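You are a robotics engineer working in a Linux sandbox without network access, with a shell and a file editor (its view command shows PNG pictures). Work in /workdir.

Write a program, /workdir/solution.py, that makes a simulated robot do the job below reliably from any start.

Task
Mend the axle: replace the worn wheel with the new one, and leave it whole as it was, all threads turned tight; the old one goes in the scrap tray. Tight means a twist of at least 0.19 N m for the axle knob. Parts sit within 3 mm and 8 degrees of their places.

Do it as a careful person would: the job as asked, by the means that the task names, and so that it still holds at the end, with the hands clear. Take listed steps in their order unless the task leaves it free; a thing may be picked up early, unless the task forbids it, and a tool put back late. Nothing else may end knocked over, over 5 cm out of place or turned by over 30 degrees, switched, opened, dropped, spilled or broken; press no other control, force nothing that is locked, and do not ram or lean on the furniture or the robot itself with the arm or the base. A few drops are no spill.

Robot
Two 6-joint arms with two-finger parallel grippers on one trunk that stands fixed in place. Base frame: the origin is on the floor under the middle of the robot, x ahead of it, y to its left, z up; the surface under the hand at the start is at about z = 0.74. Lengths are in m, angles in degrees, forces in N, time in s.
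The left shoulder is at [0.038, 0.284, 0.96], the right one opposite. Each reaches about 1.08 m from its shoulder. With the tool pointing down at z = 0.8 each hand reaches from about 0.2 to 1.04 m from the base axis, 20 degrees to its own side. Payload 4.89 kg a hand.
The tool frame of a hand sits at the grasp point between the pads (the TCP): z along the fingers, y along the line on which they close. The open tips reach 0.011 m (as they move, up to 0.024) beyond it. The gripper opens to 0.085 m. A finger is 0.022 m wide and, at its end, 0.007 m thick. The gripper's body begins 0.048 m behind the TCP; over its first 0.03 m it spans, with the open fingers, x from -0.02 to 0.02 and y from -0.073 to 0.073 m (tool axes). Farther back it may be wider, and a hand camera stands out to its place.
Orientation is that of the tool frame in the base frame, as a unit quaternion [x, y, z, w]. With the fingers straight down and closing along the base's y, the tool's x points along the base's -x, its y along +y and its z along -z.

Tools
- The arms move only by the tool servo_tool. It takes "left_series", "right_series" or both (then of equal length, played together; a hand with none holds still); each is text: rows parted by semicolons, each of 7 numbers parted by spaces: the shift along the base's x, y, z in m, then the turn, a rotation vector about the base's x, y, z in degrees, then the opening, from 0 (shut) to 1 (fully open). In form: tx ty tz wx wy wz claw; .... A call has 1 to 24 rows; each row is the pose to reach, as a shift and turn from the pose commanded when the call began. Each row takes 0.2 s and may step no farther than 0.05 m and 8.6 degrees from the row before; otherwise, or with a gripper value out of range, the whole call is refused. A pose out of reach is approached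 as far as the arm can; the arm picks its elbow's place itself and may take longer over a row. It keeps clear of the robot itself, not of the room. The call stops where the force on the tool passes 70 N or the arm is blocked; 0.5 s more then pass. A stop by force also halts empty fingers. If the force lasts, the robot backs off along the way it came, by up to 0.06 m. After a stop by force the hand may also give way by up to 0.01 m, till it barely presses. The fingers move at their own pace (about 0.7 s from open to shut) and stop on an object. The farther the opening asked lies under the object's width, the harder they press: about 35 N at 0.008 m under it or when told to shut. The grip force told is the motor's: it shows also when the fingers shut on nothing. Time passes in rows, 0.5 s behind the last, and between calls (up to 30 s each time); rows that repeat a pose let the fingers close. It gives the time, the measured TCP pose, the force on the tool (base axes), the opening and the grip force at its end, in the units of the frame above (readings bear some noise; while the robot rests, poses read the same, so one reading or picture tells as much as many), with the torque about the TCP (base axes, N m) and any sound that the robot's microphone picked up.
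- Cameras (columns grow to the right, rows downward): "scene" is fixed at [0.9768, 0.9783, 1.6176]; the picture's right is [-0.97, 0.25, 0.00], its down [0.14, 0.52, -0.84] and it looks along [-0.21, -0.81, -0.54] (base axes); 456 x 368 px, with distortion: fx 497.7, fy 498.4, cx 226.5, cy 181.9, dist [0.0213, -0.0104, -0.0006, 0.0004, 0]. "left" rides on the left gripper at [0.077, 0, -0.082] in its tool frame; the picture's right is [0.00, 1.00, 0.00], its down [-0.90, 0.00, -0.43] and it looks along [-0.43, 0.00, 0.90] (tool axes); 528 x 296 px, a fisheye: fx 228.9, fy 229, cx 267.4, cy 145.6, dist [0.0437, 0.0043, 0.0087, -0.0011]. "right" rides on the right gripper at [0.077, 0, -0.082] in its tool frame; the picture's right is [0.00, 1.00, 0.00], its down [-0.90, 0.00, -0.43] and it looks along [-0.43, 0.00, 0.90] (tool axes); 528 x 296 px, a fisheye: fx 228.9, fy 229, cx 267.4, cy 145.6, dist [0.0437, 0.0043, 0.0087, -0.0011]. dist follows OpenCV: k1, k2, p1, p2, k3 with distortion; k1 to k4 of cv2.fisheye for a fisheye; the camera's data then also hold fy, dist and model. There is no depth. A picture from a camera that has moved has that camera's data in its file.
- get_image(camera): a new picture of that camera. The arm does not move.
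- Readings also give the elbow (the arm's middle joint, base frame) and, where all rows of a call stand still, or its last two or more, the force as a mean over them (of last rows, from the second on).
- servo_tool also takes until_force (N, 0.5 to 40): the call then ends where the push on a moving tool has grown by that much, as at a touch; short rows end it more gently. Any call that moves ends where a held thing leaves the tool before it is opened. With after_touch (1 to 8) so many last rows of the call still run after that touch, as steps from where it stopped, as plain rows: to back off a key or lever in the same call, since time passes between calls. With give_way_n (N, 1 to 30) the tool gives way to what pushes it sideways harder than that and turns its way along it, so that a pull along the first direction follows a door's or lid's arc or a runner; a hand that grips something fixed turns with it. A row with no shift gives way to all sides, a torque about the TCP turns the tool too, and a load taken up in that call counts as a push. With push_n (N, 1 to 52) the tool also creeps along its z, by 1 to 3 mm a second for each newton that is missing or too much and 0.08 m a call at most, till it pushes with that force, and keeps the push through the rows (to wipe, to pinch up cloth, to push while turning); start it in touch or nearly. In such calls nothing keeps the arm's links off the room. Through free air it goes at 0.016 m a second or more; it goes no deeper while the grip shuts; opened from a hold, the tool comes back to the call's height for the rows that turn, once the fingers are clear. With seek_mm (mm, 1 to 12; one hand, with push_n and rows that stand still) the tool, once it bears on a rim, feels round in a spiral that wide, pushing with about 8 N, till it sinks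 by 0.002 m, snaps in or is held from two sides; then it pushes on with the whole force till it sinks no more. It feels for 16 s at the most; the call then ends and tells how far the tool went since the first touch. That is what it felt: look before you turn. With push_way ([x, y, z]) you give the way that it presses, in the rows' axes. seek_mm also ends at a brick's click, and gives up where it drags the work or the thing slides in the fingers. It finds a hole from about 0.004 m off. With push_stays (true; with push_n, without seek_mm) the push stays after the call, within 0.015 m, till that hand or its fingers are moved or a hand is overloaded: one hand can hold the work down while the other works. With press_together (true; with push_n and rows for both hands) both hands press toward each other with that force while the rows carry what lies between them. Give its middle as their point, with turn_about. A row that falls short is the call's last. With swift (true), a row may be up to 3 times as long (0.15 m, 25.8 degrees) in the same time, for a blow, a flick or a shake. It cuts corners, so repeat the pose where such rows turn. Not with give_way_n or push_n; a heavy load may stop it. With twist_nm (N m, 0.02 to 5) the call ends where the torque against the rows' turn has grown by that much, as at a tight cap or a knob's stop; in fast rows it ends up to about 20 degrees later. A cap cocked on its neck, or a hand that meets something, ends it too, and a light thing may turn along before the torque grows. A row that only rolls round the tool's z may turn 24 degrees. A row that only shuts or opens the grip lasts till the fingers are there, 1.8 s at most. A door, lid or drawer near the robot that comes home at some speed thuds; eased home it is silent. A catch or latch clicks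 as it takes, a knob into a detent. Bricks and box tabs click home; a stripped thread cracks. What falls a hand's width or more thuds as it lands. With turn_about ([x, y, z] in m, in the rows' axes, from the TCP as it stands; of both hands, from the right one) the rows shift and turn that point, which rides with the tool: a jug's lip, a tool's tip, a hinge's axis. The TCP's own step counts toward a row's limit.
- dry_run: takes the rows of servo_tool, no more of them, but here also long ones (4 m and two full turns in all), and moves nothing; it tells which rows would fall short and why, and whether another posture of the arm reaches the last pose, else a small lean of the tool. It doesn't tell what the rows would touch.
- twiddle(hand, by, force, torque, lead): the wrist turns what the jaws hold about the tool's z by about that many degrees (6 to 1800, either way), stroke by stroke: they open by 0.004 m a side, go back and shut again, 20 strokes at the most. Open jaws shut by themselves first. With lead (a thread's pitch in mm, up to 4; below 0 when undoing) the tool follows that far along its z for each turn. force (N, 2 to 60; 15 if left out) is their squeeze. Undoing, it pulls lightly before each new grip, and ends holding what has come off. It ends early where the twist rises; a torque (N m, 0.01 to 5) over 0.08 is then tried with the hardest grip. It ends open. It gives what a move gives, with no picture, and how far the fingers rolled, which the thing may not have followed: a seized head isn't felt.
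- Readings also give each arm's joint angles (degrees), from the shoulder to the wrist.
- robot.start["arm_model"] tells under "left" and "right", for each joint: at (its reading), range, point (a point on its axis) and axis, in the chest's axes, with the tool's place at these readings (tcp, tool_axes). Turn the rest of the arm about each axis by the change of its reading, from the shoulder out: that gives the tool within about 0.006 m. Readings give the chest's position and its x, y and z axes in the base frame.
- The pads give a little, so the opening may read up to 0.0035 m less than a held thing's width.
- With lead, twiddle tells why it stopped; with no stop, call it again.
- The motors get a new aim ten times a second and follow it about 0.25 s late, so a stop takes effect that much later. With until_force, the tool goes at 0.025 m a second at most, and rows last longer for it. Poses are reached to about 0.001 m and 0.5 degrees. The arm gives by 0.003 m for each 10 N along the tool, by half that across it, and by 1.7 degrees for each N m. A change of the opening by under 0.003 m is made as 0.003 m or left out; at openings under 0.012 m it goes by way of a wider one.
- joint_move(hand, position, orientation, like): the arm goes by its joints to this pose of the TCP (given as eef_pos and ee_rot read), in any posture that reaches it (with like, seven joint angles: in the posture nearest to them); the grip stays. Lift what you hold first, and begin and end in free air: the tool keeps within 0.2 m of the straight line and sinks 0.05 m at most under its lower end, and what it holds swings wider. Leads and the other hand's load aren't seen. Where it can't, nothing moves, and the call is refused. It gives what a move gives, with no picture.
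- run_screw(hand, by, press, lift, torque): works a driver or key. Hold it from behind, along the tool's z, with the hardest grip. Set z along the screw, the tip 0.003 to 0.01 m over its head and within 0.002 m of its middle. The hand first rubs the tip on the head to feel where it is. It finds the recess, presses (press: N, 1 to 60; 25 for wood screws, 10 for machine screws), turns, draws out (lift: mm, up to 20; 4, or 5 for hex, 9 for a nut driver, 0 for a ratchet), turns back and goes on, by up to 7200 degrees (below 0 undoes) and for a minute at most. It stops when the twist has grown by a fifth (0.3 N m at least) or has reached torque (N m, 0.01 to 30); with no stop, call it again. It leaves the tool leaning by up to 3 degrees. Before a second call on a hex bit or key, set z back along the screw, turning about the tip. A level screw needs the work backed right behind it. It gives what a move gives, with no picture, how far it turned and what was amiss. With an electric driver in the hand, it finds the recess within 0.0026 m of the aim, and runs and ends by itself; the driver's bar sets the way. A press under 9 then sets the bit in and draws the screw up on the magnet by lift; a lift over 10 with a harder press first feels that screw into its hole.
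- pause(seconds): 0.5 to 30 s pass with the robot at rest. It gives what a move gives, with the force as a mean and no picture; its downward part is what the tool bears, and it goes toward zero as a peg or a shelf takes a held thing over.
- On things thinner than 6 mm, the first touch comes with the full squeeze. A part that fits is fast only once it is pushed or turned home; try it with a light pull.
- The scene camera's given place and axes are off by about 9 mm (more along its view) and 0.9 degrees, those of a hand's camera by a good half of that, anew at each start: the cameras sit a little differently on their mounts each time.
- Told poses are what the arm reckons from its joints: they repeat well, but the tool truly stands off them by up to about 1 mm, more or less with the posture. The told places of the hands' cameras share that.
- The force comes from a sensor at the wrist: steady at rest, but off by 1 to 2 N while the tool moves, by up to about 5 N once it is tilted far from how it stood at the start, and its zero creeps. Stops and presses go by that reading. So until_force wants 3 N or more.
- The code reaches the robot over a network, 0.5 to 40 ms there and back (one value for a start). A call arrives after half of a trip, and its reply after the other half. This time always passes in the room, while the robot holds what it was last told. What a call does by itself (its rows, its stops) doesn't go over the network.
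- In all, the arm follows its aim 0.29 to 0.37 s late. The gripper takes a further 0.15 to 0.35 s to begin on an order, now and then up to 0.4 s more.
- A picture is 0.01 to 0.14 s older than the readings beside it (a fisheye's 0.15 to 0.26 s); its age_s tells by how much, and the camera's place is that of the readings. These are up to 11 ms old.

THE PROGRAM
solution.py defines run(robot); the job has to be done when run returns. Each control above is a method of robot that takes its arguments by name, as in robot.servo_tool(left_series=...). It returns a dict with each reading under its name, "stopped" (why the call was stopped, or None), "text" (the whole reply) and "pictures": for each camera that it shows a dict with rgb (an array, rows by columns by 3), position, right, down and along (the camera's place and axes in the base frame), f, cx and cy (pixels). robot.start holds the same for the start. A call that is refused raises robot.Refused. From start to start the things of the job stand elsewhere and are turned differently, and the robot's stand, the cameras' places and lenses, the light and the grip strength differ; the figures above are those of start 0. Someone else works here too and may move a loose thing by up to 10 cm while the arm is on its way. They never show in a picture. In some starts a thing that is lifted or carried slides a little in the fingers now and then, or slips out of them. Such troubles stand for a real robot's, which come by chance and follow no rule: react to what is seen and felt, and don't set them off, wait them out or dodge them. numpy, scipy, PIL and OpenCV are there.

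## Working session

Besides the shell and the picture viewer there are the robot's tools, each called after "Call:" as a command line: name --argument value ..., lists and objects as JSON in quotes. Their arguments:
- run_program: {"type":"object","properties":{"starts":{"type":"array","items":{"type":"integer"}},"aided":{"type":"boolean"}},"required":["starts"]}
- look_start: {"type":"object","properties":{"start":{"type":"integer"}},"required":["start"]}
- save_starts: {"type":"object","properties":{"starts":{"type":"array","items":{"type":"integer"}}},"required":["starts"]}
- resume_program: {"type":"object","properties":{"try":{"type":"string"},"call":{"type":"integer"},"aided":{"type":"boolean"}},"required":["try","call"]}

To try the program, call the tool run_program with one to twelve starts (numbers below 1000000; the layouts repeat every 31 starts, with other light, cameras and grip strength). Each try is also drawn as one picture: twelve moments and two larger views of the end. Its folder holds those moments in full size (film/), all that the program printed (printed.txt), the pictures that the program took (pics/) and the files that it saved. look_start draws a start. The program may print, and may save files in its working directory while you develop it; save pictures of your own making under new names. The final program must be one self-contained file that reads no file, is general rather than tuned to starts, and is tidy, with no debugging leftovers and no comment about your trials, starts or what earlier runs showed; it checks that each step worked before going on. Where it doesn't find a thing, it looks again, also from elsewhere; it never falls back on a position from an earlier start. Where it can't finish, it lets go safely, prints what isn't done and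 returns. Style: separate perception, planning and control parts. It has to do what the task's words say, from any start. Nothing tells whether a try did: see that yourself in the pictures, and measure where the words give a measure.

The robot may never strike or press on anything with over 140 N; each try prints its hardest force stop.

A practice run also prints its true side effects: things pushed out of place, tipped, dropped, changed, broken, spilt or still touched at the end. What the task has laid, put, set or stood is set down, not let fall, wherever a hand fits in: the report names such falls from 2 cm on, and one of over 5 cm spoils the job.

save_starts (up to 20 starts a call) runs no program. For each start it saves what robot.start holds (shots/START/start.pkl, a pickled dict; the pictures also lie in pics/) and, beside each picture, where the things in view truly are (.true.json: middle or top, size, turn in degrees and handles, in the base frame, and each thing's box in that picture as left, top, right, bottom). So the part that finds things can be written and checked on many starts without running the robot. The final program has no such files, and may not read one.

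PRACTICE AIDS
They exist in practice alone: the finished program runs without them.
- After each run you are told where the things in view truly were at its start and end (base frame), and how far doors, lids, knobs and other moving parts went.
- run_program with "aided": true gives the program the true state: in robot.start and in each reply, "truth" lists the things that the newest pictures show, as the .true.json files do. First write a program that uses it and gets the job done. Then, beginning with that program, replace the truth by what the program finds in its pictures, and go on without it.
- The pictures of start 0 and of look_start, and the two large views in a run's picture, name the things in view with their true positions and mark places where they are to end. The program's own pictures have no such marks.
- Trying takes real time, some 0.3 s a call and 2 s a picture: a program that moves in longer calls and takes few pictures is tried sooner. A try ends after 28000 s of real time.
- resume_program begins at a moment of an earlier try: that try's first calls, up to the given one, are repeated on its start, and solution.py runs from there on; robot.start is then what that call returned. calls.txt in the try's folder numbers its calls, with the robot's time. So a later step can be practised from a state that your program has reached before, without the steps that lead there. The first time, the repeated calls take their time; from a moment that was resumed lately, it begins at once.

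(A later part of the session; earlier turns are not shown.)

View /workdir/v/e.png

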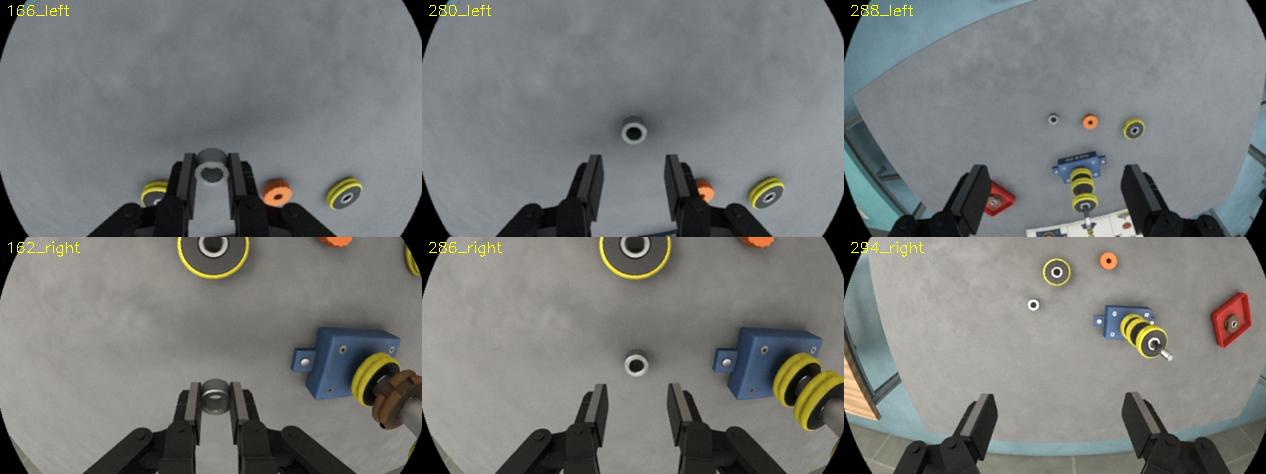

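Call:
run_program --starts '[342,344,346,350,356,358,361,365,366,367,370,371]'

```text
start 342: the program ran to its end; ended at 743 s after 361 calls; force stops 0; side effects: none; picture: runs/035_start342/film.png
truly, at the start (base frame, m): wheel middle [0.85, -0.2, 0.789], turned 90.0 degrees; wheel middle [0.957, -0.005, 0.749], turned 70.0 degrees; long spacer middle [0.85, -0.2, 0.844], turned 90.0 degrees; wheel middle [0.85, -0.2, 0.867], turned 90.0 degrees; wheel middle [0.85, -0.2, 0.899], turned 90.0 degrees; axle knob middle [0.85, -0.2, 0.918], turned 90.0 degrees; worn wheel middle [0.85, -0.2, 0.821], turned 90.0 degrees; scrap tray top [0.842, 0.149, 0.744], turned 68.0 degrees; axle leaflet middle [0.553, -0.297, 0.873], turned 101.0 degrees
truly, at the end (base frame, m): wheel middle [0.85, -0.2, 0.789], turned 90.0 degrees; wheel middle [0.85, -0.2, 0.821], turned 53.0 degrees; long spacer middle [0.85, -0.2, 0.844], turned 91.0 degrees; wheel middle [0.849, -0.2, 0.867], turned -172.0 degrees; wheel middle [0.85, -0.2, 0.899], turned 90.0 degrees; axle knob middle [0.85, -0.2, 0.918], turned 178.0 degrees; worn wheel middle [0.853, 0.143, 0.753], turned 98.0 degrees; scrap tray top [0.842, 0.149, 0.744], turned 68.0 degrees; axle leaflet middle [0.553, -0.297, 0.873], turned 101.0 degrees
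The axle is mended and the worn wheel is in the scrap tray.

start 344: the program ran to its end; ended at 793 s after 393 calls; force stops 0; side effects: none; picture: runs/035_start344/film.png
truly, at the start (base frame, m): wheel middle [0.8, 0.1, 0.789], turned -90.0 degrees; wheel middle [0.682, 0.001, 0.749], turned -159.0 degrees; long spacer middle [0.8, 0.1, 0.844], turned -90.0 degrees; wheel middle [0.8, 0.1, 0.867], turned -90.0 degrees; short spacer middle [0.8, 0.1, 0.883], turned -90.0 degrees; wheel middle [0.8, 0.1, 0.899], turned -90.0 degrees; axle knob middle [0.8, 0.1, 0.918], turned -90.0 degrees; worn wheel middle [0.8, 0.1, 0.821], turned -90.0 degrees; scrap tray top [0.852, -0.074, 0.744], turned -114.0 degrees
truly, at the end (base frame, m): wheel middle [0.8, 0.1, 0.789], turned -89.0 degrees; wheel middle [0.801, 0.1, 0.821], turned -159.0 degrees; long spacer middle [0.8, 0.1, 0.844], turned -83.0 degrees; wheel middle [0.8, 0.1, 0.867], turned -90.0 degrees; short spacer middle [0.801, 0.1, 0.883], turned -82.0 degrees; wheel middle [0.8, 0.101, 0.899], turned -92.0 degrees; axle knob middle [0.8, 0.1, 0.918], turned -20.0 degrees; worn wheel middle [0.843, -0.07, 0.753], turned -97.0 degrees; scrap tray top [0.852, -0.074, 0.744], turned -114.0 degrees
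Trying again: the short spacer is not where it was
Trying again: the wheel did not come up: stopped in row 11 (left hand): the held thing left the tool; the commanded pose is now the measured one
The axle is mended and the worn wheel is in the scrap tray.

start 346: the program ran to its end; ended at 692 s after 357 calls; force stops 0; side effects: none; picture: runs/035_start346/film.png
truly, at the start (base frame, m): wheel middle [0.6, 0.2, 0.789], turned -90.0 degrees; short spacer middle [0.6, 0.2, 0.805], turned -90.0 degrees; wheel middle [0.476, 0.061, 0.749], turned 3.0 degrees; long spacer middle [0.6, 0.2, 0.844], turned -90.0 degrees; wheel middle [0.6, 0.2, 0.867], turned -90.0 degrees; short spacer middle [0.6, 0.2, 0.883], turned -90.0 degrees; wheel middle [0.6, 0.2, 0.899], turned -90.0 degrees; axle knob middle [0.6, 0.2, 0.918], turned -90.0 degrees; worn wheel middle [0.6, 0.2, 0.821], turned -90.0 degrees; scrap tray top [0.623, -0.121, 0.744], turned -72.0 degrees; scrap tray middle [0.623, -0.121, 0.755], turned -72.0 degrees
truly, at the end (base frame, m): wheel middle [0.6, 0.2, 0.789], turned -90.0 degrees; short spacer middle [0.6, 0.2, 0.805], turned -90.0 degrees; wheel middle [0.6, 0.2, 0.821], turned 26.0 degrees; long spacer middle [0.6, 0.2, 0.844], turned -90.0 degrees; wheel middle [0.6, 0.2, 0.867], turned -89.0 degrees; short spacer middle [0.601, 0.2, 0.883], turned -89.0 degrees; wheel middle [0.6, 0.2, 0.899], turned -89.0 degrees; axle knob middle [0.6, 0.2, 0.918], turned -5.0 degrees; worn wheel middle [0.637, -0.117, 0.753], turned -98.0 degrees; scrap tray top [0.623, -0.121, 0.744], turned -72.0 degrees
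The axle is mended and the worn wheel is in the scrap tray.

start 350: the program ran to its end; ended at 758 s after 376 calls; force stops 0; side effects: none; picture: runs/035_start350/film.png
truly, at the start (base frame, m): wheel middle [0.85, 0.05, 0.789], turned -90.0 degrees; wheel middle [0.922, -0.076, 0.749], turned 174.0 degrees; long spacer middle [0.85, 0.05, 0.844], turned -90.0 degrees; wheel middle [0.85, 0.05, 0.867], turned -90.0 degrees; wheel middle [0.85, 0.05, 0.899], turned -90.0 degrees; axle knob middle [0.85, 0.05, 0.918], turned -90.0 degrees; worn wheel middle [0.85, 0.05, 0.821], turned -90.0 degrees; scrap tray top [0.671, -0.148, 0.744], turned -86.0 degrees; scrap tray middle [0.671, -0.148, 0.755], turned -86.0 degrees
truly, at the end (base frame, m): wheel middle [0.85, 0.05, 0.789], turned -90.0 degrees; wheel middle [0.851, 0.05, 0.821], turned 113.0 degrees; long spacer middle [0.85, 0.05, 0.844], turned -84.0 degrees; wheel middle [0.851, 0.05, 0.867], turned -90.0 degrees; short spacer middle [0.851, 0.05, 0.883], turned -80.0 degrees; wheel middle [0.851, 0.05, 0.899], turned -91.0 degrees; axle knob middle [0.85, 0.05, 0.918], turned -1.0 degrees; worn wheel middle [0.684, -0.146, 0.753], turned -68.0 degrees; scrap tray top [0.671, -0.148, 0.744], turned -86.0 degrees
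Trying again: the jaws read 39 mm where a part of 51 mm should be
The axle is mended and the worn wheel is in the scrap tray.

start 356: the program ran to its end; ended at 689 s after 354 calls; force stops 0; side effects: none; picture: runs/035_start356/film.png
truly, at the start (base frame, m): wheel middle [0.75, 0.15, 0.789], turned -90.0 degrees; wheel middle [0.639, 0.13, 0.749], turned 96.0 degrees; long spacer middle [0.75, 0.15, 0.844], turned -90.0 degrees; wheel middle [0.75, 0.15, 0.867], turned -90.0 degrees; wheel middle [0.75, 0.15, 0.899], turned -90.0 degrees; axle knob middle [0.75, 0.15, 0.918], turned -90.0 degrees; worn wheel middle [0.75, 0.15, 0.821], turned -90.0 degrees; scrap tray top [0.688, -0.054, 0.744], turned -51.0 degrees
truly, at the end (base frame, m): wheel middle [0.75, 0.15, 0.789], turned -90.0 degrees; wheel middle [0.75, 0.15, 0.821], turned 103.0 degrees; long spacer middle [0.75, 0.15, 0.844], turned -89.0 degrees; wheel middle [0.751, 0.15, 0.867], turned -89.0 degrees; short spacer middle [0.75, 0.149, 0.883], turned -89.0 degrees; wheel middle [0.751, 0.15, 0.899], turned -89.0 degrees; axle knob middle [0.75, 0.15, 0.918], turned -11.0 degrees; worn wheel middle [0.699, -0.046, 0.753], turned -82.0 degrees; scrap tray top [0.688, -0.054, 0.744], turned -51.0 degrees
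The axle is mended and the worn wheel is in the scrap tray.

start 358: the program ran to its end; ended at 798 s after 377 calls; force stops 0; side effects: none; picture: runs/035_start358/film.png
truly, at the start (base frame, m): wheel middle [0.8, 0.2, 0.789], turned -90.0 degrees; short spacer middle [0.8, 0.2, 0.805], turned -90.0 degrees; wheel middle [0.687, 0.21, 0.749], turned 90.0 degrees; long spacer middle [0.8, 0.2, 0.844], turned -90.0 degrees; wheel middle [0.8, 0.2, 0.867], turned -90.0 degrees; short spacer middle [0.8, 0.2, 0.883], turned -90.0 degrees; wheel middle [0.8, 0.2, 0.899], turned -90.0 degrees; axle knob middle [0.8, 0.2, 0.918], turned -90.0 degrees; worn wheel middle [0.8, 0.2, 0.821], turned -90.0 degrees; scrap tray top [0.73, -0.121, 0.744], turned -86.0 degrees
truly, at the end (base frame, m): wheel middle [0.8, 0.2, 0.789], turned -90.0 degrees; short spacer middle [0.8, 0.2, 0.805], turned -90.0 degrees; wheel middle [0.8, 0.2, 0.821], turned 90.0 degrees; long spacer middle [0.8, 0.199, 0.844], turned -75.0 degrees; wheel middle [0.8, 0.2, 0.867], turned -89.0 degrees; short spacer middle [0.799, 0.2, 0.883], turned -74.0 degrees; wheel middle [0.8, 0.199, 0.899], turned -85.0 degrees; axle knob middle [0.8, 0.2, 0.918], turned -7.0 degrees; worn wheel middle [0.744, -0.12, 0.753], turned -120.0 degrees; scrap tray top [0.73, -0.121, 0.744], turned -86.0 degrees
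Trying again: the wheel did not come up: stopped in row 9 (left hand): the held thing left the tool; the commanded pose is now the measured one
The axle is mended and the worn wheel is in the scrap tray.

start 361: the program ran to its end; ended at 745 s after 368 calls; force stops 0; side effects: none; picture: runs/035_start361/film.png
truly, at the start (base frame, m): wheel middle [0.7, 0.1, 0.789], turned -90.0 degrees; short spacer middle [0.7, 0.1, 0.805], turned -90.0 degrees; wheel middle [0.593, -0.002, 0.749], turned -56.0 degrees; long spacer middle [0.7, 0.1, 0.844], turned -90.0 degrees; wheel middle [0.7, 0.1, 0.867], turned -90.0 degrees; short spacer middle [0.7, 0.1, 0.883], turned -90.0 degrees; wheel middle [0.7, 0.1, 0.899], turned -90.0 degrees; axle knob middle [0.7, 0.1, 0.918], turned -90.0 degrees; worn wheel middle [0.7, 0.1, 0.821], turned -90.0 degrees; scrap tray top [0.776, -0.145, 0.744], turned -89.0 degrees
truly, at the end (base frame, m): wheel middle [0.7, 0.1, 0.789], turned -90.0 degrees; short spacer middle [0.7, 0.1, 0.805], turned -90.0 degrees; wheel middle [0.7, 0.1, 0.821], turned -71.0 degrees; long spacer middle [0.701, 0.1, 0.844], turned -83.0 degrees; wheel middle [0.7, 0.1, 0.867], turned -91.0 degrees; short spacer middle [0.7, 0.099, 0.883], turned -83.0 degrees; wheel middle [0.7, 0.1, 0.899], turned -91.0 degrees; axle knob middle [0.7, 0.1, 0.918], turned -16.0 degrees; worn wheel middle [0.792, -0.144, 0.753], turned -75.0 degrees; scrap tray top [0.776, -0.145, 0.744], turned -89.0 degrees
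The axle is mended and the worn wheel is in the scrap tray.

start 365: the program ran to its end; ended at 739 s after 372 calls; force stops 0; side effects: none; picture: runs/035_start365/film.png
truly, at the start (base frame, m): wheel middle [0.6, 0.1, 0.789], turned -90.0 degrees; short spacer middle [0.6, 0.1, 0.805], turned -90.0 degrees; wheel middle [0.639, -0.077, 0.749], turned -174.0 degrees; long spacer middle [0.6, 0.1, 0.844], turned -90.0 degrees; wheel middle [0.6, 0.1, 0.867], turned -90.0 degrees; short spacer middle [0.6, 0.1, 0.883], turned -90.0 degrees; wheel middle [0.6, 0.1, 0.899], turned -90.0 degrees; axle knob middle [0.6, 0.1, 0.918], turned -90.0 degrees; worn wheel middle [0.6, 0.1, 0.821], turned -90.0 degrees; scrap tray top [0.456, -0.084, 0.744], turned -167.0 degrees; scrap tray middle [0.456, -0.084, 0.755], turned -167.0 degrees
truly, at the end (base frame, m): wheel middle [0.6, 0.1, 0.789], turned -90.0 degrees; short spacer middle [0.6, 0.1, 0.805], turned -90.0 degrees; wheel middle [0.6, 0.1, 0.821], turned 110.0 degrees; long spacer middle [0.6, 0.099, 0.844], turned -82.0 degrees; wheel middle [0.6, 0.1, 0.867], turned -92.0 degrees; short spacer middle [0.6, 0.1, 0.883], turned -83.0 degrees; wheel middle [0.6, 0.1, 0.899], turned -91.0 degrees; axle knob middle [0.6, 0.1, 0.918], turned -7.0 degrees; worn wheel middle [0.461, -0.097, 0.753], turned -113.0 degrees; scrap tray top [0.456, -0.084, 0.744], turned -167.0 degrees
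Trying again: the wheel did not come up: stopped in row 16 (left hand): the held thing left the tool; the commanded pose is now the measured one
The axle is mended and the worn wheel is in the scrap tray.

start 366: the program ran to its end; ended at 714 s after 357 calls; force stops 0; side effects: none; picture: runs/035_start366/film.png
truly, at the start (base frame, m): wheel middle [0.75, 0.15, 0.789], turned -90.0 degrees; short spacer middle [0.75, 0.15, 0.805], turned -90.0 degrees; wheel middle [0.635, 0.101, 0.749], turned 96.0 degrees; long spacer middle [0.75, 0.15, 0.844], turned -90.0 degrees; wheel middle [0.75, 0.15, 0.867], turned -90.0 degrees; short spacer middle [0.75, 0.15, 0.883], turned -90.0 degrees; wheel middle [0.75, 0.15, 0.899], turned -90.0 degrees; axle knob middle [0.75, 0.15, 0.918], turned -90.0 degrees; worn wheel middle [0.75, 0.15, 0.821], turned -90.0 degrees; scrap tray top [0.822, -0.107, 0.744], turned -114.0 degrees
truly, at the end (base frame, m): wheel middle [0.75, 0.15, 0.789], turned -90.0 degrees; short spacer middle [0.75, 0.15, 0.805], turned -90.0 degrees; wheel middle [0.751, 0.15, 0.821], turned 89.0 degrees; long spacer middle [0.75, 0.15, 0.844], turned -89.0 degrees; wheel middle [0.75, 0.15, 0.867], turned -89.0 degrees; short spacer middle [0.75, 0.15, 0.883], turned -89.0 degrees; wheel middle [0.75, 0.149, 0.899], turned -89.0 degrees; axle knob middle [0.75, 0.15, 0.918], turned -8.0 degrees; worn wheel middle [0.825, -0.108, 0.753], turned -105.0 degrees; scrap tray top [0.822, -0.107, 0.744], turned -114.0 degrees
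The axle is mended and the worn wheel is in the scrap tray.

start 367: the program ran to its end; ended at 734 s after 362 calls; force stops 0; side effects: none; picture: runs/035_start367/film.png
truly, at the start (base frame, m): wheel middle [0.65, 0.15, 0.789], turned -90.0 degrees; wheel middle [0.539, 0.067, 0.749], turned 10.0 degrees; long spacer middle [0.65, 0.15, 0.844], turned -90.0 degrees; wheel middle [0.65, 0.15, 0.867], turned -90.0 degrees; wheel middle [0.65, 0.15, 0.899], turned -90.0 degrees; axle knob middle [0.65, 0.15, 0.918], turned -90.0 degrees; worn wheel middle [0.65, 0.15, 0.821], turned -90.0 degrees; scrap tray top [0.455, -0.107, 0.744], turned -106.0 degrees
truly, at the end (base frame, m): wheel middle [0.65, 0.15, 0.789], turned -89.0 degrees; short spacer middle [0.65, 0.15, 0.805], turned -90.0 degrees; wheel middle [0.65, 0.149, 0.821], turned 9.0 degrees; long spacer middle [0.65, 0.149, 0.844], turned -82.0 degrees; wheel middle [0.65, 0.149, 0.867], turned -91.0 degrees; short spacer middle [0.651, 0.149, 0.883], turned -82.0 degrees; wheel middle [0.65, 0.149, 0.899], turned -91.0 degrees; axle knob middle [0.65, 0.15, 0.918], turned -6.0 degrees; worn wheel middle [0.467, -0.111, 0.753], turned -90.0 degrees; scrap tray top [0.455, -0.107, 0.744], turned -106.0 degrees
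The axle is mended and the worn wheel is in the scrap tray.

start 370: the program ran to its end; ended at 787 s after 385 calls; force stops 0; side effects: none; picture: runs/035_start370/film.png
truly, at the start (base frame, m): wheel middle [0.85, -0.15, 0.789], turned 90.0 degrees; wheel middle [0.94, -0.069, 0.749], turned 73.0 degrees; long spacer middle [0.85, -0.15, 0.844], turned 90.0 degrees; wheel middle [0.85, -0.15, 0.867], turned 90.0 degrees; wheel middle [0.85, -0.15, 0.899], turned 90.0 degrees; axle knob middle [0.85, -0.15, 0.918], turned 90.0 degrees; worn wheel middle [0.85, -0.15, 0.821], turned 90.0 degrees; scrap tray top [0.86, 0.141, 0.744], turned 54.0 degrees; axle leaflet middle [0.607, -0.111, 0.873], turned 97.0 degrees
truly, at the end (base frame, m): wheel middle [0.85, -0.15, 0.789], turned 90.0 degrees; wheel middle [0.85, -0.15, 0.821], turned 28.0 degrees; long spacer middle [0.85, -0.15, 0.844], turned 89.0 degrees; wheel middle [0.85, -0.149, 0.867], turned 93.0 degrees; short spacer middle [0.85, -0.15, 0.883], turned 89.0 degrees; wheel middle [0.851, -0.15, 0.899], turned 89.0 degrees; axle knob middle [0.85, -0.15, 0.918], turned 174.0 degrees; worn wheel middle [0.872, 0.134, 0.753], turned 105.0 degrees; scrap tray top [0.86, 0.141, 0.744], turned 54.0 degrees
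Trying again: the jaws read 40 mm where a part of 51 mm should be
The axle is mended and the worn wheel is in the scrap tray.

start 371: the program ran to its end; ended at 694 s after 361 calls; force stops 0; side effects: none; picture: runs/035_start371/film.png
truly, at the start (base frame, m): wheel middle [0.6, 0.1, 0.789], turned -90.0 degrees; wheel middle [0.551, -0.032, 0.749], turned -18.0 degrees; long spacer middle [0.6, 0.1, 0.844], turned -90.0 degrees; wheel middle [0.6, 0.1, 0.867], turned -90.0 degrees; wheel middle [0.6, 0.1, 0.899], turned -90.0 degrees; axle knob middle [0.6, 0.1, 0.918], turned -90.0 degrees; worn wheel middle [0.6, 0.1, 0.821], turned -90.0 degrees; scrap tray top [0.729, -0.146, 0.744], turned -83.0 degrees; scrap tray middle [0.729, -0.146, 0.755], turned -83.0 degrees; axle leaflet middle [0.894, 0.225, 0.873], turned -102.0 degrees
truly, at the end (base frame, m): wheel middle [0.6, 0.1, 0.789], turned -90.0 degrees; wheel middle [0.6, 0.1, 0.821], turned -56.0 degrees; long spacer middle [0.6, 0.099, 0.844], turned -83.0 degrees; wheel middle [0.6, 0.099, 0.867], turned -91.0 degrees; short spacer middle [0.6, 0.099, 0.883], turned -82.0 degrees; wheel middle [0.6, 0.099, 0.899], turned -92.0 degrees; axle knob middle [0.6, 0.1, 0.918], turned -7.0 degrees; worn wheel middle [0.743, -0.145, 0.753], turned -68.0 degrees; scrap tray top [0.729, -0.146, 0.744], turned -83.0 degrees
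The axle is mended and the worn wheel is in the scrap tray.
```

```bash
cd /workdir; cmp solution.py final_v4.py && cmp solution.py runs/035_start371/solution.py && echo "solution.py is the tested file"; cat runs/03[45]_*/printed.txt | cut -c1-60 | sort | uniq -c
```

```text
solution.py is the tested file
     24 The axle is mended and the worn wheel is in the scrap tray.
      1 Trying again: the jaws read 10 mm where a part of 21 mm shou
      1 Trying again: the jaws read 39 mm where a part of 51 mm shou
      1 Trying again: the jaws read 40 mm where a part of 51 mm shou
      1 Trying again: the jaws read 9 mm where a part of 21 mm shoul
      1 Trying again: the long spacer is not where it was
      2 Trying again: the short spacer is not where it was
      1 Trying again: the wheel did not come up: stopped in row 10 (
      1 Trying again: the wheel did not come up: stopped in row 11 (
      1 Trying again: the wheel did not come up: stopped in row 16 (
      1 Trying again: the wheel did not come up: stopped in row 9 (l
      2 Trying again: the wheel is not where it was
```

View /workdir/runs/035_start342/film.png

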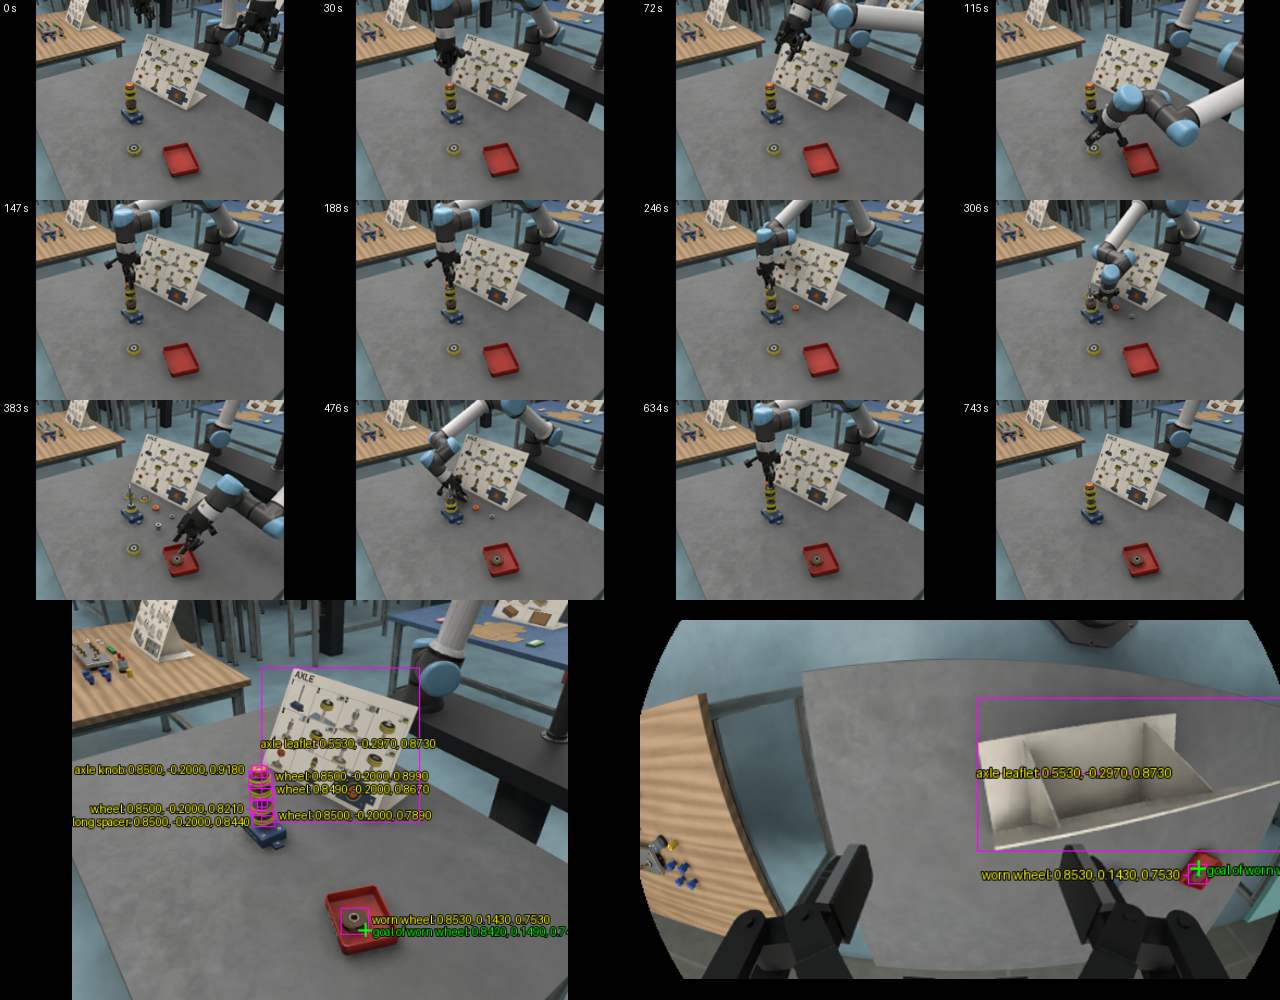

